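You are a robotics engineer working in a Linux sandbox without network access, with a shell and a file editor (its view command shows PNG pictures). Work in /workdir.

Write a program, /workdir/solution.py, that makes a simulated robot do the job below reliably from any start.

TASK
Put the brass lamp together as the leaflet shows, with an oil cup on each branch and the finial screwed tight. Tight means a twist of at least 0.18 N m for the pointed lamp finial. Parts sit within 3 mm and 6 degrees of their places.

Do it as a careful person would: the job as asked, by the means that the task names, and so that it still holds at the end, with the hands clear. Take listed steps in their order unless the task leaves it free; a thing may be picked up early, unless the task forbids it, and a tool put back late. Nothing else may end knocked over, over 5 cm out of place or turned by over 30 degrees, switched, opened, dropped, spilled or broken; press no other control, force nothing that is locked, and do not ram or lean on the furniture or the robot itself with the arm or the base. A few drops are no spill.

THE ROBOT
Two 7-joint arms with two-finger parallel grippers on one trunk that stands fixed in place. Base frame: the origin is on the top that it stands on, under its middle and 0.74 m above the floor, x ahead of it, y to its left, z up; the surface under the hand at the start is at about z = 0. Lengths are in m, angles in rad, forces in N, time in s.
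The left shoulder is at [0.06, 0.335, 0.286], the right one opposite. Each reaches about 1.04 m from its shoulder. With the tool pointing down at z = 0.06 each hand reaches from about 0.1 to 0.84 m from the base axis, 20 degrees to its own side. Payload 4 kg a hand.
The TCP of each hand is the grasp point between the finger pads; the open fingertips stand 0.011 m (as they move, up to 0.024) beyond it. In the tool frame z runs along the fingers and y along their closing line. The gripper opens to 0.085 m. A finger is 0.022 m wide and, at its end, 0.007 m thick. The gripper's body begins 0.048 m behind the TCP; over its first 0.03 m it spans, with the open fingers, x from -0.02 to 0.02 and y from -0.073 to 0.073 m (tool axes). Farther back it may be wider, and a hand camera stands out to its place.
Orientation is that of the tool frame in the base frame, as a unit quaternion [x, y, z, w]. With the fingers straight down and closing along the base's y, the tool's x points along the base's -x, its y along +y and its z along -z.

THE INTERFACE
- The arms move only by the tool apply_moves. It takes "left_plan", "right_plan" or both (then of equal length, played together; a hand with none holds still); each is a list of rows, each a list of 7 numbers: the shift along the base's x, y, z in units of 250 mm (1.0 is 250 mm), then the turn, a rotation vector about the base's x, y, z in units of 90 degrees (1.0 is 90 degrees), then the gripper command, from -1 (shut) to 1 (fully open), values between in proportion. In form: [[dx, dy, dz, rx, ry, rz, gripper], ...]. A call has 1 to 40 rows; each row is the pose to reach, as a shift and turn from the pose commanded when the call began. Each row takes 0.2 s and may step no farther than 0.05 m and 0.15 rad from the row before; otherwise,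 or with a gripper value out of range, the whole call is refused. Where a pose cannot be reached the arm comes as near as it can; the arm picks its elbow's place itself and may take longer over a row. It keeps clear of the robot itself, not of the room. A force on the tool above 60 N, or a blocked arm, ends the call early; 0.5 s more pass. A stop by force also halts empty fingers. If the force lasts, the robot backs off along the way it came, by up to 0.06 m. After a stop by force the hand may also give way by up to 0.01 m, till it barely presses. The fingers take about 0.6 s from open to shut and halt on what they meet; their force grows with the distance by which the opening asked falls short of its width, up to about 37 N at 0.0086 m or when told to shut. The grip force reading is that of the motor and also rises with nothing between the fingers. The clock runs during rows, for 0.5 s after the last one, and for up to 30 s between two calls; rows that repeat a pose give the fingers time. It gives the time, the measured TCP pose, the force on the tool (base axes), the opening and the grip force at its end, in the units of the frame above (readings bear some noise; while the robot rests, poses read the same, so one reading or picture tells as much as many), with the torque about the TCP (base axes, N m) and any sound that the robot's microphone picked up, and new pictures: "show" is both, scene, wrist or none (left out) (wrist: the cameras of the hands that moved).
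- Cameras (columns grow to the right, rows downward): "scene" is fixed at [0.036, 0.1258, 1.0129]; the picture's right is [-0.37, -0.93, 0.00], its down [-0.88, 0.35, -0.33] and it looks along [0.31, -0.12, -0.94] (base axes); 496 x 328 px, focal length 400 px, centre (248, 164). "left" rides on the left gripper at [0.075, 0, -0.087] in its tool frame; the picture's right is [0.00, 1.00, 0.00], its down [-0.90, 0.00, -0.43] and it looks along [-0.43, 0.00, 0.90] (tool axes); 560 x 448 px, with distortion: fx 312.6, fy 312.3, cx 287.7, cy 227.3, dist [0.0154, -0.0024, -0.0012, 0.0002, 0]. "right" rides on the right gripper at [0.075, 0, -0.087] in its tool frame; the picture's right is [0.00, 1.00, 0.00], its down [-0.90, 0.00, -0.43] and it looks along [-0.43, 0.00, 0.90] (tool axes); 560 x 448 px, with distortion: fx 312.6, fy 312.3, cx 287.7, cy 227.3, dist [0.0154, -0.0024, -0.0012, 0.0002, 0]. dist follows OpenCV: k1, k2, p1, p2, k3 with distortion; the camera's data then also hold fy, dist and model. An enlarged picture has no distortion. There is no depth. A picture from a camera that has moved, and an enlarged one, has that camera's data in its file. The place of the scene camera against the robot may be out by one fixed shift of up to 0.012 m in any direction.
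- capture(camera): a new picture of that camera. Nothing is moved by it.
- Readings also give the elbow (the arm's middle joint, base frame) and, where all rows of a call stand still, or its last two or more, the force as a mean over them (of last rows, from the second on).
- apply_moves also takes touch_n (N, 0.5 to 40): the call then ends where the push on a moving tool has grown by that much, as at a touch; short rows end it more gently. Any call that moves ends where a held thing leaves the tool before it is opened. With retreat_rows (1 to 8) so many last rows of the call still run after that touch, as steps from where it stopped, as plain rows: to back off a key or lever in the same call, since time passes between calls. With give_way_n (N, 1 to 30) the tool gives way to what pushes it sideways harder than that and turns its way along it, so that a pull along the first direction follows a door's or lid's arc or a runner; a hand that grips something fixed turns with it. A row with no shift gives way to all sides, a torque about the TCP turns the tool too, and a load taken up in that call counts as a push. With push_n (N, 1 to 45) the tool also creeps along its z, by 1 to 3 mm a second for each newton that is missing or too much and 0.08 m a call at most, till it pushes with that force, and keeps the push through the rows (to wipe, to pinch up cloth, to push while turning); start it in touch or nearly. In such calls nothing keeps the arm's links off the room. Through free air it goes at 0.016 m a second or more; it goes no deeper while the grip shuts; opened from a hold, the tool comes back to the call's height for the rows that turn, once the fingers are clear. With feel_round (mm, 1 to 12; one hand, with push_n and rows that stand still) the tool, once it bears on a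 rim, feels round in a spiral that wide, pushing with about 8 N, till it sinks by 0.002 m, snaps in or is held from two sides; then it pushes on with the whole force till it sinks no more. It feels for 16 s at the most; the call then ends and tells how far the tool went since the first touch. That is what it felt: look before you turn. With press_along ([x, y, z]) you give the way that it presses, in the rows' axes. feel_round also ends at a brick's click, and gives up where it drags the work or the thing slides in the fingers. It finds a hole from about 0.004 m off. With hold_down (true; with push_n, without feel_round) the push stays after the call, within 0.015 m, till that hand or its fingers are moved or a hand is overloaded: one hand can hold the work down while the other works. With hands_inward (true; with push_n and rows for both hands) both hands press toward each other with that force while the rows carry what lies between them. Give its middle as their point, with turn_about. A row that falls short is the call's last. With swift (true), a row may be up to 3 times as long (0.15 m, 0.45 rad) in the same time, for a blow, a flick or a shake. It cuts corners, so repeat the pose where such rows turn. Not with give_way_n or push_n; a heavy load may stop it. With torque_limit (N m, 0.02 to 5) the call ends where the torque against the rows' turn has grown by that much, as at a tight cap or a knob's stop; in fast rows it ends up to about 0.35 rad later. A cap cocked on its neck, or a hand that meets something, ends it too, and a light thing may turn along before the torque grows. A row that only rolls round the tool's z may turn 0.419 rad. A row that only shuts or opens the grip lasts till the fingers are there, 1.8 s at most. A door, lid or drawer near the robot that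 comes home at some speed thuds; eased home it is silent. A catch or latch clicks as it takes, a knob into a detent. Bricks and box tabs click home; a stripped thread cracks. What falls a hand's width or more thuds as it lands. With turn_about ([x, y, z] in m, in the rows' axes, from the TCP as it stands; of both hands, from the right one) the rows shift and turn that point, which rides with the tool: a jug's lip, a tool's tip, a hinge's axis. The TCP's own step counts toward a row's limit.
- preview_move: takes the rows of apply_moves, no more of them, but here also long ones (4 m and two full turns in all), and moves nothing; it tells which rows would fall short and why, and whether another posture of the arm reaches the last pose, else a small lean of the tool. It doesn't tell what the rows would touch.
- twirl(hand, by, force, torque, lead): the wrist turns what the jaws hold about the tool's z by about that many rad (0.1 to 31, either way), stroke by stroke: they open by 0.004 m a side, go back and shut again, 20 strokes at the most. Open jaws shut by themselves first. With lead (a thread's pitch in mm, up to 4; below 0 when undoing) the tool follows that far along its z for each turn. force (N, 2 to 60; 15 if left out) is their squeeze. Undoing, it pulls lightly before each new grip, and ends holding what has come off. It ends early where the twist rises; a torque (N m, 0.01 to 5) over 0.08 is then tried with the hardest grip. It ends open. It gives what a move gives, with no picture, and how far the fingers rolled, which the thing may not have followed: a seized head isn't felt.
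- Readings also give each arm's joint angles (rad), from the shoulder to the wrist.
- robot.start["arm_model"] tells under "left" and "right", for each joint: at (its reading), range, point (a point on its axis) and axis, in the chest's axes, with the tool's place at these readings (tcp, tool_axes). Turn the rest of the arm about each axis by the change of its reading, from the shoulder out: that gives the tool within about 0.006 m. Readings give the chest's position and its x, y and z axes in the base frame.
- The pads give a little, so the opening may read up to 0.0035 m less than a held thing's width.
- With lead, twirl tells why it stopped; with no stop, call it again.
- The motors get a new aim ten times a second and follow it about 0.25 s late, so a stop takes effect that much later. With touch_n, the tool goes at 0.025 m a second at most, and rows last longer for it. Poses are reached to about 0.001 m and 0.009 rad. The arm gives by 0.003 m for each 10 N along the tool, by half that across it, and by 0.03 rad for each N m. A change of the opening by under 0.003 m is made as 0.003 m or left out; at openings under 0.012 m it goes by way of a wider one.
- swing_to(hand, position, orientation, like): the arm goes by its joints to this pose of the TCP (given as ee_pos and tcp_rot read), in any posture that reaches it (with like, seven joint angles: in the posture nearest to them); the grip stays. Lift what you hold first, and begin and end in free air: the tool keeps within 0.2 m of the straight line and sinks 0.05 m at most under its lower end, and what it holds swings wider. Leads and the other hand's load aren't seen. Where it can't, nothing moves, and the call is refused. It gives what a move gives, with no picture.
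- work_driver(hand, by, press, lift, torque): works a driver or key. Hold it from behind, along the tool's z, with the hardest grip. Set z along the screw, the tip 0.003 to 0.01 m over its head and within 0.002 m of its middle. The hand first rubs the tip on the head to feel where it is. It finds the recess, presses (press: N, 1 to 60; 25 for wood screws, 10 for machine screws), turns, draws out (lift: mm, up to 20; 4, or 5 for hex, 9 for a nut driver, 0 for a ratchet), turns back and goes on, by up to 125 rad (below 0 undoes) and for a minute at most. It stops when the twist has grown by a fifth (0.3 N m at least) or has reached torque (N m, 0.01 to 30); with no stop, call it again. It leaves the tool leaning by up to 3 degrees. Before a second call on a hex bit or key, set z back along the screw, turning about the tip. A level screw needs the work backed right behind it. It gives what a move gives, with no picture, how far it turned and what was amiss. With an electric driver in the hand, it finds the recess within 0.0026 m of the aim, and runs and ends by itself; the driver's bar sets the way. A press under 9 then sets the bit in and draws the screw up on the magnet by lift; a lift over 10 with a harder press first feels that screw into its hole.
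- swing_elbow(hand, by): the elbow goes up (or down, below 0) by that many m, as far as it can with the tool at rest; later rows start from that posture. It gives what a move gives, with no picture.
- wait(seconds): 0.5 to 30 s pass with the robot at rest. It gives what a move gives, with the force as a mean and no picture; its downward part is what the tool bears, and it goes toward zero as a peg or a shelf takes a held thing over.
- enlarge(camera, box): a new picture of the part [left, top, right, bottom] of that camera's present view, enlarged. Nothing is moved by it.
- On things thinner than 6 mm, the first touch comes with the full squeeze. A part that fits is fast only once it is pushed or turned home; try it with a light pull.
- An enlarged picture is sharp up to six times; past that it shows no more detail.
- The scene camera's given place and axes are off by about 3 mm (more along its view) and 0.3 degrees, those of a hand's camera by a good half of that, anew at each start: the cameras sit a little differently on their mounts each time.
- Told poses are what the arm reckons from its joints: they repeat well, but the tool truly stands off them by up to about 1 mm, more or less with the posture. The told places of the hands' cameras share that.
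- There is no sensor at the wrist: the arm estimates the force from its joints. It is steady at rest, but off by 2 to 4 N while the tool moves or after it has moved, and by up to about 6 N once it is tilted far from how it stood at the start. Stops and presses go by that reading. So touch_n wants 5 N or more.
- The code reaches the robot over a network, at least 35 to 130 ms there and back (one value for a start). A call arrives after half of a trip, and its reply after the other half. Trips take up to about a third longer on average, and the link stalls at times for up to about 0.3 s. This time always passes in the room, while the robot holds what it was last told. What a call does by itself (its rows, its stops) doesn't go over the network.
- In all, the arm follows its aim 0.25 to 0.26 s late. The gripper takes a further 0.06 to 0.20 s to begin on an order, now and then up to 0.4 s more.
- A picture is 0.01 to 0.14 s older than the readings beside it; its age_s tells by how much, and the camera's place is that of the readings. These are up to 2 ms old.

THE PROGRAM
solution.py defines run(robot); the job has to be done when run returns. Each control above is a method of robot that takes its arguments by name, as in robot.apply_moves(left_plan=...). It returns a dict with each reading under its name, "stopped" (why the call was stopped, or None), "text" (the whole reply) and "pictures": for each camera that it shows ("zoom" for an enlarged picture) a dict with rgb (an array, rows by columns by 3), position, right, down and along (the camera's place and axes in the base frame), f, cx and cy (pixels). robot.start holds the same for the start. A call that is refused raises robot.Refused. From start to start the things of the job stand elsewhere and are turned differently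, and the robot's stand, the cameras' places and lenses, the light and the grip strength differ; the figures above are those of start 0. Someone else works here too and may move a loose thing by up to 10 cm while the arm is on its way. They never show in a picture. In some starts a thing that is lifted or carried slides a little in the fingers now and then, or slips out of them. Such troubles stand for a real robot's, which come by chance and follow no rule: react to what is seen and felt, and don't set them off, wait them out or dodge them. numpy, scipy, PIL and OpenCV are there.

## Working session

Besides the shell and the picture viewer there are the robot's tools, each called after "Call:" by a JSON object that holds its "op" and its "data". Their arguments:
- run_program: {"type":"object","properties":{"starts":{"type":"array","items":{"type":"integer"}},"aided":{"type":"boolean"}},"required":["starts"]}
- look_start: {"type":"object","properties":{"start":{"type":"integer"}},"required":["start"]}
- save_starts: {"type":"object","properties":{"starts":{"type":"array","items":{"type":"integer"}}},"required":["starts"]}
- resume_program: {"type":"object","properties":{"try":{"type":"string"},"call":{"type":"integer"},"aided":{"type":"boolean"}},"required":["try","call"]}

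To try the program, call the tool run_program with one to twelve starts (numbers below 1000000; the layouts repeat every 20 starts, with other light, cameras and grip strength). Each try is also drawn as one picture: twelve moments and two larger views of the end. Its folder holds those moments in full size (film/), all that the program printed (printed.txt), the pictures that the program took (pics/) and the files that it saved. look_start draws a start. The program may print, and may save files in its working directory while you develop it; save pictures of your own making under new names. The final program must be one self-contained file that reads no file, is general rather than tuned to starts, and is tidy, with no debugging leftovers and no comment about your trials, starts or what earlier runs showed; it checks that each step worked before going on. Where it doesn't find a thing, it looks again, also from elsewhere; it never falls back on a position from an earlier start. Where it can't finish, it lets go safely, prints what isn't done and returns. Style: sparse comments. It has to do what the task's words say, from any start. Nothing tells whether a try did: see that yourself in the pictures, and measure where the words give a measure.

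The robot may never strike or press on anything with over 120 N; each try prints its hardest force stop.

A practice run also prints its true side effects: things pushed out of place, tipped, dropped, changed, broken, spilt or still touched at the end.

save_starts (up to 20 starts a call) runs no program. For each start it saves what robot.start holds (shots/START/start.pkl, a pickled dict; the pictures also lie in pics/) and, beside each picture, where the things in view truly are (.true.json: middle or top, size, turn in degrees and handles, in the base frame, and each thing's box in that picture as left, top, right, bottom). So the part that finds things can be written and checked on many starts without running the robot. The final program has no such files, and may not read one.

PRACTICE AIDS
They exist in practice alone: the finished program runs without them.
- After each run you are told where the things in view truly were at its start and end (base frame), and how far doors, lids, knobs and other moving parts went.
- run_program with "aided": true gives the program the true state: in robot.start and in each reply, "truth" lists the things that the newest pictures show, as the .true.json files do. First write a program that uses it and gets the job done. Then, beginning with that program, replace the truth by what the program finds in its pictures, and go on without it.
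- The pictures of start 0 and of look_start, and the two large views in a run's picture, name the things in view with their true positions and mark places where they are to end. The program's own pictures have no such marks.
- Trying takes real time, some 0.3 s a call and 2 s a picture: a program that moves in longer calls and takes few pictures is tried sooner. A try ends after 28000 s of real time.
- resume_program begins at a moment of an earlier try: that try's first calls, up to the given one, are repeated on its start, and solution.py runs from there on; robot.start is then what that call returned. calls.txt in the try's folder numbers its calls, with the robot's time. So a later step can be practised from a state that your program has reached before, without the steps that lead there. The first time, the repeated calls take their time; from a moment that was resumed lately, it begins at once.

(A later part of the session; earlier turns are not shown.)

```bash
cd /workdir; cat src/d_arm.py src/f_plan.py
```

```text
# ---------------------------------------------------------------- the arms

SHOULDER = {"left": np.array([0.06, 0.335, 0.286]), "right": np.array([0.06, -0.335, 0.286])}
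SENSE = {"left": np.array([-1, 1, 1, 1, 1, 1, 1]), "right": np.array([1, 1, -1, 1, -1, 1, -1])}
UPPER, FORE, WRIST = 0.4208, 0.3143, 0.3095
LIMIT = np.array([3.054, 2.199, 3.054, 2.531, 3.054, 2.042, 3.054])
SWIVELS = np.linspace(-1.0, 1.0, 11)
LENS = shift(0.075, 0, -0.0875) @ spin(Y, -25.5 * DEG) @ spin(Z, np.pi / 2)
WIDEST = 0.085
POSTS = np.array([[x, y, z] for x, y, top in [(0, 0, 1), *SHOULDER.values()] for z in np.arange(0.02, top + 0.03, 0.03)])


def zyz(M):
    return np.stack([np.arctan2(M[..., 1, 2], M[..., 0, 2]), np.arccos(np.clip(M[..., 2, 2], -1, 1)),
                     np.arctan2(M[..., 2, 1], -M[..., 2, 0])], -1)


def flipped(angles):
    """The other three angles that give the same turn."""
    return (angles * [1, -1, 1] + [0, np.pi, 0]) % (2 * np.pi) - np.pi


def postures(hand, tools):
    """Joint angles [..., posture, joint] for each swivel of the elbow and both bends of the wrist."""
    axes = tools[..., None, :3, :3]
    reach = tools[..., None, :3, 3] - WRIST * axes[..., 2] - SHOULDER[hand]
    far = np.linalg.norm(reach, axis=-1, keepdims=True)
    u = reach / far
    up = unit(Z - u * u[..., 2:])
    out = up * np.cos(SWIVELS)[:, None] + np.cross(u, up) * np.sin(SWIVELS)[:, None]
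    rise = np.arccos(np.clip((far ** 2 + UPPER ** 2 - FORE ** 2) / (2 * far * UPPER), -1, 1))
    bend = np.arccos(np.clip((far ** 2 - UPPER ** 2 - FORE ** 2) / (2 * UPPER * FORE), -1, 1))
    z, y = u * np.cos(rise) + out * np.sin(rise), np.cross(out, u)
    upper = np.stack([np.cross(y, z), y, z], -1)
    wrist = zyz(np.swapaxes(upper @ spin(Y, bend[..., 0])[..., :3, :3], -1, -2) @ (axes * [-1, -1, 1]))
    shoulder = zyz(upper)
    twisted = np.abs(shoulder[..., ::2]).sum(-1, keepdims=True) > np.pi
    q = np.concatenate([np.where(twisted, flipped(shoulder), shoulder), np.broadcast_to(bend, twisted.shape)], -1)
    return np.concatenate([np.concatenate([q, w], -1) for w in (wrist, flipped(wrist))], -2) * SENSE[hand]


def skeleton(hand, q):
    """Elbow, wrist and tool pose at these joint angles."""
    t = q * SENSE[hand]
    elbow = shift(*SHOULDER[hand]) @ spin(Z, t[..., 0]) @ spin(Y, t[..., 1]) @ spin(Z, t[..., 2]) @ shift(z=UPPER)
    wrist = elbow @ spin(Y, t[..., 3]) @ shift(z=FORE)
    tool = wrist @ spin(Z, t[..., 4]) @ spin(Y, t[..., 5]) @ spin(Z, t[..., 6] + np.pi) @ shift(z=WRIST)
    return elbow[..., :3, 3], wrist[..., :3, 3], tool


def strain(q):
    """Cost of a posture: it grows near joint limits and singular bends, and is infinite beyond."""
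    room = np.concatenate([LIMIT - np.abs(q), q[..., 3:4] - 0.35, np.abs(q[..., 5:6]) - 0.12], -1)
    cost = (np.maximum(1 - room / 0.4, 0) ** 2).sum(-1) + 0.3 * np.maximum(q[..., 1] - 1.2, 0)
    cost += 0.08 * (q[..., 0] ** 2 + q[..., 2] ** 2) + 0.02 * q[..., 4] ** 2
    return np.where(room.min(-1) > 0.06, cost, np.inf)


def path_postures(hand, paths):
    """For tool paths [..., step, 4, 4]: joint angles [..., step, posture, joint] and cost [..., posture]."""
    q = postures(hand, paths)
    cost = strain(q).max(-2) + 0.25 * np.tile(np.abs(SWIVELS), 2)
    jump = np.abs(np.diff(q, axis=-3)).max(-3, initial=0)
    return q, np.where(jump[..., 3:].max(-1) < 1.2, cost + 0.3 * jump[..., :3].max(-1), np.inf)


def arm_balls(hand, q):
    """Centres of balls of about 5 cm radius that fill the arm, from the shoulder to the gripper."""
    elbow, wrist, tool = skeleton(hand, q)
    joints = [np.broadcast_to(SHOULDER[hand], elbow.shape), elbow, wrist, carry(tool, -0.17 * Z[None])[..., 0, :]]
    return np.stack([a + (b - a) * s for a, b, n in zip(joints, joints[1:], (9, 7, 4))
                     for s in np.arange(1, n + 1) / n], -2)


def fingertip(gap):
    """How far the fingertips stand beyond the TCP."""
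    return np.sqrt(0.05715 ** 2 - (gap / 2 - 0.0053) ** 2) - 0.0327


def gripper_boxes(gap):
    """Boxes (x0, x1, y0, y1, z0, z1) in the tool frame; the first four are the fingers."""
    g, tip = gap / 2 / MM, fingertip(gap) / MM
    sided = [(11, g, g + 6.5, tip - 38, tip), (8.5, g + 6, g + 12.5, tip - 45, tip - 6.5),
             (15, g, g + 32, tip - 56, tip - 39), (20, 0.4 * g, 50 + 0.6 * g, -50, tip - 56)]
    boxes = [(-x, x, *sorted((s * y0, s * y1)), z0, z1) for x, y0, y1, z0, z1 in sided for s in (1, -1)]
    return MM * np.array(boxes + [(-20, 20, -63 - g / 4, 63 + g / 4, -97, -48), (-38, 38, -38, 38, -150, -96),
                                  (-56, -30, -17, 17, -120, -80), (36, 101, -17, 17, -126, -82),
                                  (-45, 82, -50, 50, -180, -142)])


@functools.lru_cache(maxsize=200)
def gripper_shape(gap):
    return Shape(*(box(*b) for b in gripper_boxes(gap)[:9] / MM), spacing=50)


def pad_shape(gap):
    """The finger pads of the open gripper, in the axes of its camera."""
    line = np.array([(x, z if z > 0 else -26.6) for x, z in rounded(11, 10.85, 4.8)[[*range(10), 10, 19]]])
    pieces = []
    for side, layer in itertools.product((1, -1), ((0, 1.55), (1.55, 6.58))):
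        near, far = sorted(side * (gap / 2 / MM + y) for y in layer)
        points, faces = loft([np.c_[line[:, 0] * size, np.full(len(line), y), line[:, 1] * size]
                              for size, y in ((0, far), (1, far), (1, near), (0, near))])
        pieces.append((carry(inverse(LENS), points * MM) / MM, faces))
    return Shape(*pieces)


@functools.lru_cache(maxsize=200)
def gripper_cloud(gap, spacing):
    clouds = []
    for b in gripper_boxes(gap):
        ticks = [np.linspace(a, c, int((c - a) / spacing) + 2) for a, c in b.reshape(3, 2)]
        grid = np.stack(np.meshgrid(*ticks), -1).reshape(-1, 3)
        clouds.append(grid[((grid == b[::2]) | (grid == b[1::2])).any(1)])
    return np.vstack(clouds)


def gripper_room(tools, gap, cloud):
    """The gripper's least distance from the cloud over these tool poses, up to 15 mm."""
    solid = gripper_boxes(gap)
    solid = np.r_[solid[:2] + np.array([0, 0, 0, 0, 0, -2.5]) * MM, solid[:2] + np.array([2.5, -2.5, 0, 0, 0, 0]) * MM, solid[2:]]
    low, high, room = solid[:, ::2], solid[:, 1::2], 0.015
    for back in inverse(np.reshape(tools, (-1, 4, 4))):
        local = carry(back, cloud)
        local = local[((local > low.min(0) - room) & (local < high.max(0) + room)).all(1)]
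        for a, b in zip(low, high):
            out = np.maximum(a - local, local - b)
            out = out[out.max(1, initial=-1) < room]
            room = (np.linalg.norm(np.maximum(out, 0), axis=1) + np.minimum(out.max(1), 0)).min(initial=room)
        if room < 0:
            break
    return room


def gripper_height(tools, gap):
    """Height of the gripper's lowest point, with the fingertips' round corners."""
    solid = gripper_boxes(gap)
    solid[:2] += np.array([1, -1, 0, 0, 0, -1]) * 0.004
    low = carry(tools, (solid[:, ::2] + solid[:, 1::2]) / 2)[..., 2]
    low -= np.abs(tools[..., 2, :3]) @ (solid[:, 1::2] - solid[:, ::2]).T / 2
    low[..., :2] -= 0.004 * np.hypot(tools[..., 2, 0], tools[..., 2, 2])[..., None]
    return low.min(-1)


def between(A, B, share):
    """Poses on the straight way from A to B."""
    step = np.multiply.outer(share, difference(A, B))
    T = A @ turn(step[..., 3:])
    return moved(T, step[..., :3] @ A[:3, :3].T)


class Robot:
    """The robot's controls in terms of tool poses."""

    def __init__(self, link):
        self.link, self.reading = link, link.start
        self.opening = {h: min(self.gap(h), WIDEST) for h in HANDS}
        self.mount = {h: LENS for h in HANDS}
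        self.lens = link.start["pictures"]
        self.aim = {h: self.tool(h) for h in HANDS}   # best guess of the pose last commanded

    def tool(self, hand):
        T = shift(*self.reading[hand + "_ee_pos"])
        T[:3, :3] = Rotation.from_quat(self.reading[hand + "_tcp_rot"]).as_matrix()
        return T

    def joints(self, hand):
        return np.array(self.reading[hand + "_joint angles"])

    def gap(self, hand):
        return self.reading[hand + "_finger_gap"]

    def force(self, hand):
        return np.array(self.reading[hand + "_ft_force"])

    def call(self, control, **arguments):
        try:
            self.reading = getattr(self.link, control)(**arguments)
        except self.link.Refused as refusal:
            raise Setback(f"{control} was refused: {refusal}") from None
        if "hand" in arguments:
            self.aim[arguments["hand"]] = self.tool(arguments["hand"])
        return self.reading["stopped"]

    def move(self, hand, *goals, opening=None, stride=0.04, rest=0, **options):
        """Goes straight through the goals. Returns why the call was stopped, or None."""
        if opening is not None:
            self.opening[hand] = min(opening, WIDEST)
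        last, poses = self.aim[hand], []
        for goal in goals or [last]:
            step = difference(last, goal)
            count = int(max(np.linalg.norm(step[:3]) / stride, np.linalg.norm(step[3:]) / 0.13)) + 1
            poses += list(between(last, goal, np.arange(1, count + 1) / count))
            last = goal
        poses += [last] * rest
        while poses:
            start, batch, poses = self.aim[hand], poses[:20], poses[20:]
            rows = [[*((T[:3, 3] - start[:3, 3]) / 0.25),
                     *(Rotation.from_matrix(T[:3, :3] @ start[:3, :3].T).as_rotvec() / (np.pi / 2)),
                     2 * self.opening[hand] / WIDEST - 1] for T in batch]
            stopped = self.call("apply_moves", **{hand + "_plan": np.array(rows).tolist()}, **options)
            astray = stopped or apart(batch[-1], self.tool(hand))[0] > 0.004
            self.aim[hand] = between(batch[-1], self.tool(hand), 1.0 if astray else 0.5 * bool(goals))
            if stopped:
                return stopped
        return None

    def go(self, hand, *goals, **options):
        stopped = self.move(hand, *goals, **options)
        trace("miss", difference(goals[-1], self.tool(hand)) * [1e3, 1e3, 1e3, 57, 57, 57])
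        if stopped or (apart(self.tool(hand), goals[-1]) > (0.004, 0.04)).any():
            raise Setback(f"the {hand} hand fell short of its goal ({stopped})")

    def hit(self, hand, goal):
        """Goes to the goal as exactly as the arm can."""
        for _ in range(4):
            self.go(hand, goal, rest=1)
            if apart(self.tool(hand), goal)[0] < 0.4 * MM:
                break

    def grip(self, hand, opening):
        self.move(hand, opening=opening, rest=2)
        return self.gap(hand)

    def swing(self, hand, q):
        """Goes to these joint angles in pieces short enough to stay on the straight way there."""
        start = self.joints(hand)
        count = int(np.abs(q - start).max() / 0.8) + 1
        for piece in np.linspace(start, q, count + 1)[1:]:
            goal = skeleton(hand, piece)[2]
            stopped = self.call("swing_to", hand=hand, position=goal[:3, 3].tolist(), like=piece.tolist(),
                                orientation=Rotation.from_matrix(goal[:3, :3]).as_quat().tolist())
            if stopped:
                raise Setback(f"the {hand} arm was stopped on its way ({stopped})")

    def enlarge(self, hand, frame=None):
        frame = (0, 0, *self.lens[hand]["rgb"].shape[1::-1]) if frame is None else frame
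        picture = self.link.enlarge(camera=hand, box=[int(v) for v in frame])["pictures"]["zoom"]
        near = [h for h in HANDS if np.linalg.norm(self.tool(h)[:3, 3] - self.tool(hand)[:3, 3]) < 0.45]
        balls = np.vstack([POSTS, arm_balls(hand, self.joints(hand))[:-4], arm_balls(OTHER[hand], self.joints(OTHER[hand]))])
        return View(picture, self.tool(hand) @ self.mount[hand],
                    [(gripper_shape(round(self.gap(h), 4)), self.tool(h)) for h in near], balls)

    def look(self, hand, points, margin=0.008):
        """An enlarged picture of the points."""
        p, lens = carry(inverse(self.tool(hand) @ self.mount[hand]), points), self.lens[hand]
        size = np.array(lens["rgb"].shape[1::-1])
        pixels = p[:, :2] / np.maximum(p[:, 2:], 0.01) * lens["f"] + [lens["cx"], lens["cy"]]
        pad = margin * lens["f"] / max(p[:, 2].mean(), 0.05)
        low, high = np.clip([pixels.min(0) - pad, pixels.max(0) + pad], 0, size)
        half = size / 2 * np.clip(((high - low) / size).max(), 1 / 6, 1)
        centre = np.clip((low + high) / 2, half, size - half)
        return self.enlarge(hand, [*(centre - half), *(centre + half)])

    def calibrate(self, hand):
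        """Finds how the camera sits on its mount from the edges of its own open finger pads."""
        corners = np.array([[11, 42, 11], [-11, 42, 11], [11, 49, -27], [-11, 42, -15]]) * MM
        views = [self.look(hand, carry(self.tool(hand), corners * [1, side, 1]), 0.004) for side in (1, -1)]
        for view in views:
            view.camera, view.hiding, view.balls = np.eye(4), [], []
        pads, stages = pad_shape(self.gap(hand)), [("colour", reach) for reach in (3, 2, 1.2, 0.8, 0.5, 0.3)]
        pose, score = max((fit(views, pads, np.eye(4), spread([1.5, 1.5, 3], 0.2, 0.2), stages, start=shift(x, y, z), drift=0)
                           for x, y, z in MM * np.array(list(itertools.product([-1.5, 1.5], [-1.5, 1.5], [-3, 0, 3])))),
                          key=lambda result: result[1])
        log("calibrate", hand, score, difference(np.eye(4), inverse(pose)) * 1000)
        if score < 0.45:
            raise Setback(f"the {hand} camera does not see its fingers")
        self.mount[hand] = LENS @ inverse(pose)


# ---------------------------------------------------------------- grasps and ways

Grasp = collections.namedtuple("Grasp", "tool width cost fits")
Plan = collections.namedtuple("Plan", "cost hand path joints opening choice")


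def pinches(name, point, closing, width, depths, cost, fits=(), asides=(0,)):
    """Grasps across `point` from all round the closing line. Those whose lean is within `fits` can fit the part."""
    grasps, own = [], SHAPES[name].cloud
    for sign in (1, -1) if name == "branch" else (1,):
        y = sign * unit(np.array(closing, float))
        z = unit(-Z + y * y[2]) if abs(y[2]) < 0.5 else Y
        base = shift(*np.array(point) * MM)
        base[:3, :3] = np.c_[np.cross(y, z), y, z]
        for angle, depth, aside in itertools.product(range(-180, 180, 10), depths, asides):
            tool = base @ spin(Y, angle * DEG) @ shift(aside * MM, 0, depth * MM - fingertip(width * MM))
            if gripper_room(tool, (width + 3) * MM, own) > 0:
                grasps.append(Grasp(tool, width * MM, cost + 0.1 * (depths[0] - depth),
                                    bool(fits) and fits[0] <= angle * sign <= fits[1]))
    return grasps


@functools.lru_cache(maxsize=None)
def grasps_for(name):
    table = {
        "thick stem": [((0, 0, 54), Y, 32, [10], 0, (-50, 50)), ((0, 0, 28), Y, 39.6, [10], 0.5, (-60, 60))],
        "hub": [((0, 0, 15.5), Y, 58, [7, 5], 0, (-50, 50)), ((0, 0, 10), Y, 58, [7], 0.5)],
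        "branch": [((6, 0, 7), Y, 9.4, [4.5, 3], 0, (-30, 30)), ((0, 0, -9.5), X, 10, [5, 2], 0.3, (), (-5.5, 5.5)),
                   *(((66, y, 17.3), X, 6, [4.8], 1 + 0.1 * abs(y), (), (-6.2, 6.2)) for y in (-3, 0, 3)),
                   ((61.5, 0, 3.5), (0.26, 0, 1), 35.5, [8, 5], 2)],
        "cup": [((0, 0, 26), Y, 41, [10], 0, (-50, 50)), ((0, 0, 1), Y, 22.4, [6], 0.5), ((0, 0, 22), Y, 40.8, [4.3], 0.8)],
        "slim stem": [((0, 0, 48), Y, 24, [10], 0, (-50, 50)), ((0, 0, 25), Y, 24.4, [8], 0.2, (-60, 60))],
        "bowl": [((0, 0, 19), Y, 59.2, [8], 0, (-50, 50)), ((0, 0, 16), Y, 18, [6], 0.6, (-10, 10)),
                 ((0, 0, 14), Y, 58.5, [4.3], 0.8)],
        "finial": [((0, 0, 25), Y, 28.5, [9, 6], 0, (0, 0)), ((0, 0, 5), Y, 21, [7], 0.3)],
    }
    return [grasp for entry in table[name] for grasp in pinches(name, *entry)]


def symmetries(name, step=15):
    return np.eye(4)[None] if name == "branch" else spin(Z, np.arange(0, 360, step) * DEG)


def openings(width):
    return [min(width + spare, WIDEST) for spare in (0.014, 0.007)]


def tilt_cost(tools):
    return 0.4 * (np.pi - lean(tools)) ** 2


def squeeze(room, least=1 * MM, ample=6 * MM):
    """Cost of having so little room."""
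    return np.where(room < least, np.inf, 2 * np.maximum((ample - room) / (ample - least), 0) ** 2)


def level(vectors):
    return unit(vectors * [1, 1, 0])


def pick_paths(tools, straight):
    """Two poses to look from, then the way in: along the fingers if `straight`, else from above."""
    x, y, z = np.moveaxis(tools[..., :3, :3], -1, 0)
    back = -z if straight else unit(Z - y * y[..., 2:])
    side = level(y + 1e-3 * x)
    side = side * np.where(side[..., 1:2] * tools[..., 1:2, 3] > 0, -1, 1)
    high = np.maximum(-0.09 * z, [-1, -1, 0.08])
    offsets = [high + 0.03 * Z + 0.05 * side, high, *(far * back for far in (0.045, 0.025, 0.012, 0.005, 0))]
    return np.stack([moved(tools, offset) for offset in offsets], -3)


def place_paths(tools, rise):
    """Two poses to look from at that height, then straight down."""
    back, side = -0.05 * level(tools[..., :3, 0]), 0.04 * level(tools[..., :3, 1])
    offsets = [rise * Z + back + side, rise * Z + back - side, *(rise * share * Z for share in (1, 0.7, 0.4, 0.15, 0))]
    return np.stack([moved(tools, offset) for offset in offsets], -3)


def takers(name, tool, width, step):
    """(cost, index, grasp) for the fitting grasps that leave room for another gripper, which holds the part at `tool`."""
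    giver = np.vstack([carry(tool, gripper_cloud(round(gap, 3), 0.007)) for gap in (width, width + 0.01)])
    giver = giver[np.linalg.norm(giver, axis=1) < 0.2]
    found = []
    for (index, grasp), turned in itertools.product(enumerate(grasps_for(name)), symmetries(name, step)):
        taker = turned @ grasp.tool
        if grasp.fits and taker[:3, 2] @ tool[:3, 2] < 0.7:
            ways = [taker, taker @ shift(z=-0.02), moved(taker, 0.02 * tool[:3, 2])]
            cost = grasp.cost + squeeze(gripper_room(ways, openings(grasp.width)[0], giver), 3 * MM, 12 * MM)
            if np.isfinite(cost):
                found.append((float(cost), index, grasp._replace(tool=taker)))
    return found


@functools.lru_cache(maxsize=None)
def takers_after(name, index):
    return takers(name, *grasps_for(name)[index][:2], 45)


class Space:
    """What one arm has to keep clear of: a cloud, the ground and balls of the robot itself."""

    def __init__(self, hand, cloud, ground=0.0, balls=POSTS):
        self.hand, self.cloud, self.ground, self.balls = hand, cloud, ground, balls
        self.tree, self.robot = cKDTree(cloud), cKDTree(balls)

    def beside(self, q, gripper):
        """This space with the other arm in it, at joint angles q and with these points on its gripper."""
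        return Space(self.hand, np.r_[self.cloud, gripper], self.ground, np.r_[self.balls, arm_balls(OTHER[self.hand], q)])

    def arm_room(self, q):
        balls = arm_balls(self.hand, q)[..., 3:, :]
        room = np.minimum(self.tree.query(balls, distance_upper_bound=0.1)[0], balls[..., 2] - self.ground)
        return np.minimum(room, self.robot.query(balls, distance_upper_bound=0.2)[0] - LIMB).min(-1) - LIMB

    def hand_room(self, tools, points):
        points = carry(tools, points)
        room = np.minimum(self.tree.query(points, distance_upper_bound=0.05)[0], points[..., 2] - self.ground)
        return np.minimum(room, self.robot.query(points, distance_upper_bound=0.1)[0] - LIMB).min(-1)

    def choose(self, paths, costs, widths, near=None, limit=np.inf, own=None):
        """The cheapest of the tool paths [option, step] that the arm can follow, or None.

        `widths` lists the openings that each option allows; `own(option)` gives points on the part itself.
        """
        best = None
        if not len(paths):
            return None
        q, table = path_postures(self.hand, paths[:, sorted({*range(min(3, paths.shape[1])), paths.shape[1] - 1})])
        table = table + np.reshape(costs, (-1, 1))
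        if near is not None:
            table = table + 0.1 * np.abs(q[:, 0] - near).max(-1)
        for i in np.argsort(table.min(1)):
            if not table[i].min() < limit:
                break
            cloud = self.cloud[self.tree.query_ball_point(paths[i, -1, :3, 3], 0.25)]
            for more, opening in enumerate(widths[i]):
                extra = 0.3 * more + squeeze(gripper_room(paths[i, ::-1], opening, cloud))
                if (table[i].min() + extra >= limit or gripper_height(paths[i], opening).min() < self.ground
                        or own and gripper_room(paths[i, 3:], opening, own(i)) < 0):
                    continue
                posts = carry(paths[i], gripper_cloud(round(opening, 3), 0.02))
                extra = extra + squeeze(self.robot.query(posts, distance_upper_bound=0.1)[0].min() - LIMB, 0.004, 0.02)
                usable = np.nonzero(table[i] + extra < limit)[0]
                if len(usable):
                    total = table[i, usable] + extra + squeeze(self.arm_room(q[i][:, usable]).min(0), 0.015, 0.05)
                    if total.min() < limit:
                        limit = total.min()
                        best = Plan(limit, self.hand, paths[i], q[i, :, usable[total.argmin()]], opening, i)
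                if extra < 0.3:
                    break
        return best

    def route(self, start, goal, points):
        """Joint angles by which the arm gets to the goal with `points` (tool frame) clear all the way."""
        def room(q):
            return np.minimum(self.arm_room(q), self.hand_room(skeleton(self.hand, q)[2], points))

        ends = np.minimum(room(np.array([start, goal])) - 0.004, 0.035)

        def needed(q):
            return np.minimum(0.035, (ends + 0.08 * np.abs(q[:, None] - [start, goal]).max(2)).min(1))

        def clear(a, b):
            q = np.linspace(a, b, int(np.abs(b - a).max() / 0.05) + 2)
            return all((room(q[k::4]) >= needed(q[k::4])).all() for k in range(min(4, len(q))))

        if clear(start, goal):
            return [goal]
        for width in (0.25, 0.5, 0.9):
            vias = np.clip(start + DICE.uniform(0.1, 0.9, (80, 1)) * (goal - start) + DICE.normal(0, width, (80, 7)),
                           0.1 - LIMIT, LIMIT - 0.1)
            vias = vias[(vias[:, 3] > 0.3) & (room(vias) > 0.04)]
            vias = vias[np.argsort(np.abs(vias - start).max(1) + np.abs(vias - goal).max(1))]
            first, last = [], []
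            for via in vias:
                leaves, arrives = clear(start, via), clear(via, goal)
                if leaves and arrives:
                    return [via, goal]
                first, last = first + [via] * leaves, last + [via] * arrives
            for a, b in itertools.product(first[:5], last[:5]):
                if clear(a, b):
                    return [a, b, goal]
        raise Setback(f"the {self.hand} arm finds no free way")
```

```bash
cd /workdir; cat src/g_bench.py src/e_scene.py
```

```text
# ---------------------------------------------------------------- the bench: what is where, and getting about

ORDER = ["thick stem", "hub", *["branch"] * 5, *["cup"] * 5, "slim stem", "bowl", "finial"]
SEAT = {"thick stem": 36, "hub": 92, "slim stem": 112, "bowl": 162, "finial": 182}   # mm above the foot's sole
SIDE = {"left": 1, "right": -1}
SPOTS = {"left": [(0.42, 0.27), (0.42, 0.08), (0.26, 0.08), (0.28, 0.27), (0.26, 0.46), (0.42, 0.46)],
         "right": [(0.42, -0.31), (0.42, -0.1), (0.26, -0.1), (0.28, -0.31), (0.26, -0.52), (0.42, -0.52)]}
HEADROOM = 0.27   # nothing on the table stands higher


class Bench:
    def __init__(self, link):
        self.robot = Robot(link)
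        self.trays, self.lamp, self.loose, self.wall = [], [], [], None
        self.held = {}        # hand: (thing, its pose in the tool frame)
        self.parked = set()
        self.stale = True     # whether things may lie elsewhere than known
        self.surveys = 0
        self.setbacks = 0     # since the last step that was done

    def whim(self, count):
        """Random costs, so that a plan that has failed is not simply repeated."""
        return DICE.uniform(0, min(0.5 * self.setbacks, 3), count)

    def missing(self):
        return list((collections.Counter(ORDER) - collections.Counter(thing.name for thing in self.lamp)).elements())

    def fitted(self, name):
        return [thing for thing in self.lamp if thing.name == name]

    def seats(self, name):
        """Where parts of that kind go: (what carries it, its pose on that)."""
        if name == "branch":
            return [(hub, spin(Z, k * 72 * DEG) @ shift(SLOT, 0, 20 * MM)) for hub in self.fitted("hub") for k in range(5)]
        if name == "cup":
            return [(branch, shift(*DISC)) for branch in self.fitted("branch")]
        return [(self.lamp[0], shift(z=SEAT[name] * MM))]

    def free_seats(self, name):
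        return [(carrier, offset) for carrier, offset in self.seats(name)
                if all(apart(thing.pose, carrier.pose @ offset)[0] > 0.015 for thing in self.fitted(name))]

    def seat_of(self, thing):
        return min((carrier.pose @ offset for carrier, offset in self.seats(thing.name)), key=lambda seat: apart(seat, thing.pose)[0])

    def sits(self, thing):
        """Whether the part's pose is that of a seat; the finial may still stand high on its thread."""
        off = inverse(self.seat_of(thing)) @ thing.pose
        off[2, 3] -= np.clip(off[2, 3], 0, THREAD * (thing.name == "finial"))
        return np.linalg.norm(off[:3, 3]) < (0.003 if thing.name == "branch" else 0.005) and lean(off) < 6 * DEG

    def admit(self, thing):
        """Counts the part to the lamp, on the nearest seat and with its own play there."""
        seat = self.seat_of(thing)
        play = inverse(seat) @ thing.pose
        keep = {"cup": [1, 1, 0], "finial": [0, 0, 1]}.get(thing.name, [0, 0, 0])
        thing.pose = seat @ shift(*play[:3, 3] * keep) @ spin(Z, heading(play))
        thing.pose = thing.pose @ SAG if thing.name == "branch" else thing.pose
        self.lamp += [thing] * (thing not in self.lamp)

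    def near(self, thing):
        return [other for other in self.trays + self.lamp + self.loose if other is not thing
                and np.linalg.norm(other.middle() - thing.middle()) < other.shape.radius + thing.shape.radius + 0.05]

    def floor(self, point):
        inside = [(np.abs(carry(inverse(tray.pose), point)) < tray.shape.points.max(0))[:2].all() for tray in self.trays]
        return TRAY_FLOOR * any(inside)

    def load(self, hand):
        """What the hand holds, at its present pose."""
        thing, inside = self.held[hand]
        thing.pose = self.robot.tool(hand) @ inside
        return thing

    def bulk(self, hand, spacing=0.025, without=None):
        """Points on the gripper and on what it holds, in the tool frame."""
        points = gripper_cloud(round(self.robot.gap(hand), 3), spacing)
        if hand in self.held and self.load(hand) is not without:
            points = np.r_[points, carry(self.held[hand][1], self.load(hand).shape.landmarks(40))]
        return points

    def space(self, hand, without=None, alone=False):
        if self.wall is None:
            space = Space(hand, np.zeros((1, 3)), HEADROOM)
        else:
            clouds = [self.wall] + [tray.cloud()[tray.cloud()[:, 2] > 0.005] for tray in self.trays]
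            space = Space(hand, np.vstack(clouds + [thing.cloud() for thing in self.lamp + self.loose if thing is not without]))
        other = OTHER[hand]
        return space if alone else space.beside(self.robot.joints(other),
                                                carry(self.robot.tool(other), self.bulk(other, 0.007, without)))

    def travel(self, plan):
        """Brings the hand to the start of a planned path, in the posture planned."""
        robot, hand = self.robot, plan.hand
        self.parked.discard(hand)
        for q in self.space(hand).route(robot.joints(hand), plan.joints[0], self.bulk(hand)):
            robot.swing(hand, q)
        robot.go(hand, plan.path[0], rest=1)

    def reach(self, hand, tools, costs=0):
        """Brings the hand to one of these poses in free air."""
        space = self.space(hand)
        costs = costs + squeeze(space.hand_room(tools, self.bulk(hand)), 0.01, 0.04) + 0.3 * self.whim(len(tools))
        plan = space.choose(tools[:, None], costs, [[self.robot.gap(hand)]] * len(tools), self.robot.joints(hand))
        if plan is None:
            raise Setback(f"the {hand} hand cannot get there")
        self.travel(plan)

    def park(self, hand):
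        if hand not in self.parked:
            self.reach(hand, moved(pointing(np.arange(0, 360, 20) * DEG, 0), [0.4, 0.62 * SIDE[hand], 0.38]))
            self.parked.add(hand)

    def overlook(self, hand, x, y):
        """Brings the camera high over this spot, looking down and back toward the robot."""
        yaws, tilts = np.array(list(itertools.product([180, 160, 200, 135, 225], [-5, -15, 5]))).T
        tools = pointing(yaws * DEG, tilts * DEG)
        self.park(OTHER[hand])
        self.reach(hand, moved(tools, [x, y, 0.44] - carry(tools, LENS[None, :3, 3])[:, 0]),
                   np.abs(yaws - 180) / 40 + np.abs(tilts + 5) / 15)

    def look(self, hand, points, margin=0.008, at=None):
        """An enlarged picture of the points. What the hands hold counts as in the way, unless it is looked `at`."""
        view = self.robot.look(hand, points, margin)
        view.hiding += [tuple(self.load(h)) for h in self.held if self.load(h) is not at]
        return view

    def calibrate(self):
        for hand in HANDS:
            self.robot.go(hand, moved(self.robot.tool(hand), (0.36 - self.robot.tool(hand)[2, 3]) * Z), opening=WIDEST)
        for hand in HANDS:
            for attempt in itertools.count():
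                try:
                    self.robot.calibrate(hand)
                    break
                except Setback:
                    if attempt == 3:
                        raise
                    self.overlook(hand, *SPOTS[hand][attempt + 1])

    def survey(self):
        """Finds the trays, the leaflet, the lamp and the parts that are loose; each time from other places."""
        robot, stops = self.robot, []
        offset = 0.04 * np.array([np.sin(2.4 * self.surveys), np.sin(1.3 * self.surveys)])
        self.surveys += 1
        for hand in HANDS:
            robot.grip(hand, WIDEST)
            for spot in SPOTS[hand] + offset:
                with contextlib.suppress(Setback):
                    self.overlook(hand, *spot)
                    stops.append((hand, spot, robot.enlarge(hand)))
        views = [view for _, _, view in stops]
        self.lamp = find_lamp(views, self.lamp or [Thing("foot", np.eye(4))])
        self.trays = find_trays(views)
        self.loose = []
        if self.wall is None:
            self.wall = find_leaflet(views, self.lamp[0].pose[:3, 3])
        else:
            self.inspect()
        clumps = find_clumps(views, self.lamp, self.wall)
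        zooms = [[] for _ in clumps]
        for hand, spot, view in stops[::-1]:
            wanted = [k for k, clump in enumerate(clumps) if view in showing(views, clump.mean(0), 3)]
            with contextlib.suppress(Setback):
                if wanted:
                    self.overlook(hand, *spot)
                for k in wanted:
                    zooms[k].append(robot.look(hand, np.r_[clumps[k] * [1, 1, 0], clumps[k] + 0.02 * Z], 0.02))
        dump("survey", views, clumps, zooms)
        lacking, found = collections.Counter(self.missing()), [(thing, 1) for thing in self.loose]
        for clump in clumps:
            found += name_clump(zooms.pop(0), clump, list(lacking), self.trays + self.lamp + [thing for thing, _ in found])
        found.sort(key=lambda pair: -pair[1])
        self.loose = [stood(thing) for name in lacking for thing in [t for t, _ in found if t.name == name][:lacking[name]]]
        self.stale = False

    def follow_lamp(self, views, around=()):
        """Brings the lamp's pose up to date from these views."""
        foot = self.lamp[0].pose
        pose, score = fit(views, joined(self.lamp, foot), upright(foot), spread([3, 3, 1], 0.15, 3),
                          [("colour", reach) for reach in (6, 4, 2.5, 1.5, 1)], around)
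        log("lamp", score, difference(foot, pose) * [1e3, 1e3, 1e3, 57, 57, 57])
        dump("lamp", views, [(joined(self.lamp, foot), pose)])
        if score < 0.4:
            self.stale = True
            raise Setback("the lamp is not where it was")
        for thing in self.lamp:
            thing.pose = pose @ inverse(foot) @ thing.pose

    def locate(self, thing, views, sigma, drift=0.003):
        """The pose of a part of the lamp, and the share of its outline that the views bear out."""
        pose, score = fit(views, thing.shape, thing.pose, sigma, NEAR, self.near(thing), drift=drift)
        log("locate", thing.name, score, difference(thing.pose, pose) * [1e3, 1e3, 1e3, 57, 57, 57])
        dump("locate", views, [(thing.shape, pose, self.near(thing))])
        return pose, score

    def inspect(self):
        """Looks round the lamp: gives up branches and cups that have left their seats, and admits parts found on one."""
        foot, views = self.lamp[0].pose, []
        hand = "left" if foot[1, 3] > 0 else "right"
        self.robot.grip(hand, WIDEST)
        for offset in [(0.06, 0.08), (0.1, 0), (0.06, -0.08), (0.02, 0)]:
            self.overlook(hand, *foot[:2, 3] + offset)
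            views.append(self.look(hand, carry(foot @ spin(Z, np.arange(8.0)), np.array([[0.11, 0, 0.15]]))[:, 0]))
        self.follow_lamp(views)
        for thing in self.fitted("cup") + self.fitted("branch"):
            thing.pose, score = self.locate(thing, views, spread(2, 2, 3))
            if score > 0.35 and self.sits(thing):
                self.admit(thing)
            else:
                self.lamp.remove(thing)
                self.loose += [thing] * (score > 0.55)
        for name in self.missing():
            variants = {"hub": spin(Z, np.arange(0, 72, 12) * DEG), "branch": [SAG],
                        "finial": [np.eye(4), shift(z=THREAD)]}
            things = [Thing(name, carrier.pose @ offset @ variant)
                      for carrier, offset in self.free_seats(name) for variant in variants.get(name, [np.eye(4)])]
            pose, score = max((self.locate(thing, views, spread(2, 2, 6)) for thing in things), key=lambda pair: pair[1])
            if score < 0.55 or not self.sits(Thing(name, pose)):
                break
            self.admit(Thing(name, pose))

# ---------------------------------------------------------------- finding things

CELL = 0.004
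GROUND = np.stack(np.meshgrid(np.arange(-0.04, 0.62, CELL), np.arange(-0.8, 0.8, CELL), [0], indexing="ij"), -1)[:, :, 0]


def ground_map(views, images, height):
    """Mean over the views of each cell at that height, and how many views see the cell."""
    values, seen = zip(*(view.values(image, GROUND.reshape(-1, 3) + height * Z) for view, image in zip(views, images)))
    count = np.sum(seen, 0).reshape(GROUND.shape[:2])
    return np.sum(np.multiply(values, seen), 0).reshape(count.shape) / np.maximum(count, 1), count


def blueness(view):
    return np.log((view.rgb[..., 2] + 8.0) / (view.rgb[..., 0] + 8.0))


def showing(views, point, count):
    """The views that show the point best."""
    around = point + 0.025 * np.r_[np.eye(3), -np.eye(3)]
    rated = [(view.values(view.rgb, around)[1].mean() ** 3 * view.f / np.linalg.norm(point - view.camera[:3, 3]) ** 2,
              view) for view in views]
    rated.sort(key=lambda pair: -pair[0])
    return [view for rate, view in rated[:count] if rate > 0.1 * rated[0][0]]


def find_trays(views):
    blue = ground_map(views, [np.clip(blueness(view) * 3 + 0.3, -1, 1) for view in views], 0.01)[0].astype(np.float32)
    ticks = np.arange(-55, 56) * CELL
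    trays = []
    for name in ("parts tray", "branch tray"):
        best, half = (-np.inf, None), SHAPES[name].points.max(0)
        for yaw in np.arange(0, 360, 4) * DEG:
            x, y, _ = carry(spin(Z, -yaw), np.stack(np.meshgrid(ticks, ticks, 0, indexing="ij"), -1)[:, :, 0]).transpose(2, 0, 1)
            beyond = np.maximum(np.abs(x) - half[0], np.abs(y) - half[1])
            rack = (np.abs(x - 0.031) < 0.015) & (np.abs(y) < 0.122) & (name == "branch tray")
            pattern = np.where(rack | (beyond > 0), -1, 1) * (beyond < 0.02)
            match = cv2.filter2D(blue, -1, pattern.astype(np.float32), borderType=cv2.BORDER_CONSTANT)
            if match.max() > best[0]:
                best = match.max(), shift(*GROUND.reshape(-1, 3)[match.argmax()]) @ spin(Z, yaw)
        pose, score = fit(showing(views, best[1][:3, 3], 5), SHAPES[name], best[1], spread([5, 5, 0.1], 0.05, 3),
                          [("colour", reach) for reach in (12, 8, 5, 4)])
        if score > 0.25:
            trays.append(Thing(name, pose))
            blue[cKDTree(trays[-1].cloud()).query(GROUND, distance_upper_bound=0.015)[0] < 1] = -1
    return trays


def find_leaflet(views, foot):
    """Points on the leaflet, which leans back from the pale edge that runs behind the foot."""
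    pale = ground_map(views, [blueness(view) > -0.33 for view in views], 0.003)[0] > 0.7
    blue = ground_map(views, [blueness(view) > 0.2 for view in views], 0.003)[0] > 0.3
    pale &= ~ndimage.binary_dilation(blue, iterations=3) & (GROUND[..., 0] > foot[0] + 0.07)
    pale = ndimage.binary_opening(pale, np.ones((2, 15)))
    edge = GROUND[pale.argmax(0), np.arange(pale.shape[1])]
    edge = edge[pale.any(0) & (edge[:, 0] > foot[0] + 0.085)]
    if len(edge) < 50:
        edge = np.array([[foot[0] + 0.13, y, 0] for y in foot[1] + np.arange(-0.3, 0.3, CELL)])
    return (edge[::2, None] + np.outer(np.arange(0, 0.27, 0.008), [np.tan(35 * DEG), 0, 1])).reshape(-1, 3)


def guesses(views, name, centre, fallen):
    """Poses from which to fit a part near centre, each with its spread."""
    shape, found = SHAPES[name], []
    if name != "branch" and not fallen:
        found = [(shift(*centre[:2], TRAY_FLOOR / 2) @ spin(Z, yaw * DEG), spread([6, 6, 2], 0.7, 10))
                 for yaw in (range(0, 72, 12) if name == "hub" else [0])]
    if name in ("cup", "bowl") and fallen:
        found = [(shift(*centre[:2], TRAY_FLOOR / 2 + 2 * shape.middle[2]) @ spin(X, np.pi), spread([6, 6, 2], 2, 10))]
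    if (name in ("branch", "finial")) != fallen:
        turns = {"branch": BRANCH_TURNS, "finial": LYING_TURNS}.get(name, FALLEN_TURNS)
        found += [(pose, spread(6, 10, 10)) for pose in search(views, shape, turns, centre, 6 if name == "branch" else 3)]
    return found


def recognise(views, names, centre, around, fallen=False):
    """The part that best explains the brass near centre, and its score."""
    trials = []
    for name in names:
        for guess, sigma in guesses(views, name, centre, fallen):
            pose, score = fit(views, SHAPES[name], guess, sigma, WIDE[:3], around)
            trials.append((score * likeness(views, SHAPES[name], pose, around), name, guess, sigma, pose))
    trials.sort(key=lambda trial: -trial[0])
    best = None, 0.0
    for rough, name, guess, sigma, pose in trials[:8]:
        if rough > 0.5 * trials[0][0]:
            pose, score = fit(views, SHAPES[name], guess, sigma, WIDE[2:], around, pose)
            score *= likeness(views, SHAPES[name], pose, around) * (-0.004 < carry(pose, SHAPES[name].points)[:, 2].min() < 0.04)
            if score > best[1]:
                best = Thing(name, pose), score
    return best


def brass_cells(views):
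    """For each cell of the ground: whether all views agree on brass above it, and at what height."""
    heights = np.arange(0.006, 0.06, 0.006)
    layers = [ground_map(views, [view.brass() for view in views], height) for height in heights]
    agreed = np.array([np.maximum(mean - 0.6, 0) * (count >= 2) for mean, count in layers])
    return agreed.any(0), np.tensordot(heights, agreed, 1) / np.maximum(agreed.sum(0), 1e-9)


def find_lamp(views, parts):
    """The lamp as built so far, wherever its foot now stands."""
    thickness = ndimage.distance_transform_edt(ndimage.binary_closing(brass_cells(views)[0], iterations=2)) * CELL
    before, centres = parts[0].pose, []
    while thickness.max() > 0.04:
        centres.append(GROUND.reshape(-1, 3)[thickness.argmax()])
        thickness[np.linalg.norm(GROUND - centres[-1], axis=2) < 0.06] = 0
    shape, best = joined(parts, before), (0.25, None)
    for centre in centres + [before[:3, 3]] * (len(parts) > 1):
        near = showing(views, centre + 0.03 * Z, 4)
        foot = fit(near, SHAPES["foot"], shift(*centre[:2]), spread([8, 8, 0.3], 0.2, 1), COARSE, drift=0.001)[0]
        yaws = spin(Z, heading(before) + np.arange(0, 360 if len(parts) > 3 else 1, 8) * DEG)
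        poses = shift(*foot[:3, 3]) @ yaws
        guess = poses[np.argmax([likeness(near, shape, pose) + 0.03 * (k == 0) for k, pose in enumerate(poses)])]
        pose, score = fit(near, shape, guess, spread([3, 3, 0.3], 0.2, 4), COARSE[1:])
        log("find lamp", centre, score, likeness(near, shape, pose), difference(before, pose) * [1e3, 1e3, 1e3, 57, 57, 57])
        best = max(best, (score * likeness(near, shape, pose), pose), key=lambda pair: pair[0])
    if best[1] is None:
        raise Setback("the lamp's foot is not to be seen")
    return [Thing(part.name, best[1] @ inverse(before) @ part.pose) for part in parts]


def stood(thing):
    """Turns the model of a part that is alike at both ends so that its z does not point down."""
    if thing.name in ("thick stem", "slim stem", "hub") and thing.pose[2, 2] < 0:
        thing.pose = thing.pose @ shift(z=2 * thing.shape.middle[2]) @ spin(X, np.pi)
    return thing


def find_clumps(views, known, wall):
    """Points on each patch of brass that the known things do not account for, the largest first."""
    cells, height = brass_cells(views)
    taken = np.vstack([wall] + [thing.cloud() for thing in known if "tray" not in thing.name])
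    cells[cells] = cKDTree(taken[:, :2]).query(GROUND[cells][:, :2])[0] > 0.01
    labels, count = ndimage.label(ndimage.binary_dilation(cells))
    clumps = [(GROUND + height[..., None] * Z)[cells & (labels == k + 1)] for k in range(count)]
    return sorted((clump for clump in clumps if 8 <= len(clump) < 700), key=len, reverse=True)


def name_clump(views, clump, names, known):
    """The parts in a clump, with their scores."""
    found = []
    while len(clump) >= 8:
        around = [thing for thing in known + [thing for thing, _ in found]
                  if np.linalg.norm(thing.middle() - clump.mean(0)) < thing.shape.radius + 0.1]
        along = (clump - clump.mean(0)) @ np.linalg.svd(clump - clump.mean(0), full_matrices=False)[2][:2].T
        pieces = [clump, *(clump[side * along[:, k] >= 0] for k in (0, 1) for side in (1, -1))]
        best = None, 0.0
        for piece, fallen in [(clump, False), (clump, True), *((piece, False) for piece in pieces[1:] if len(clump) > 90)]:
            best = max(best, recognise(views, names, piece.mean(0), around, fallen), key=lambda pair: pair[1])
            if best[1] > SURE:
                break
        log("clump", len(clump), clump.mean(0), best[0] and best[0].name, best[1])
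        if best[1] < DOUBTFUL:
            break
        found.append(best)
        left = cKDTree(best[0].cloud()[:, :2]).query(clump[:, :2])[0] > 0.01
        if left.all() or left.sum() < 20:
            break
        clump = clump[left]
    return found


SURE, DOUBTFUL = 0.5, 0.22
COARSE = (("brass", 9), ("brass", 5), ("colour", 4), ("colour", 2.5))
```

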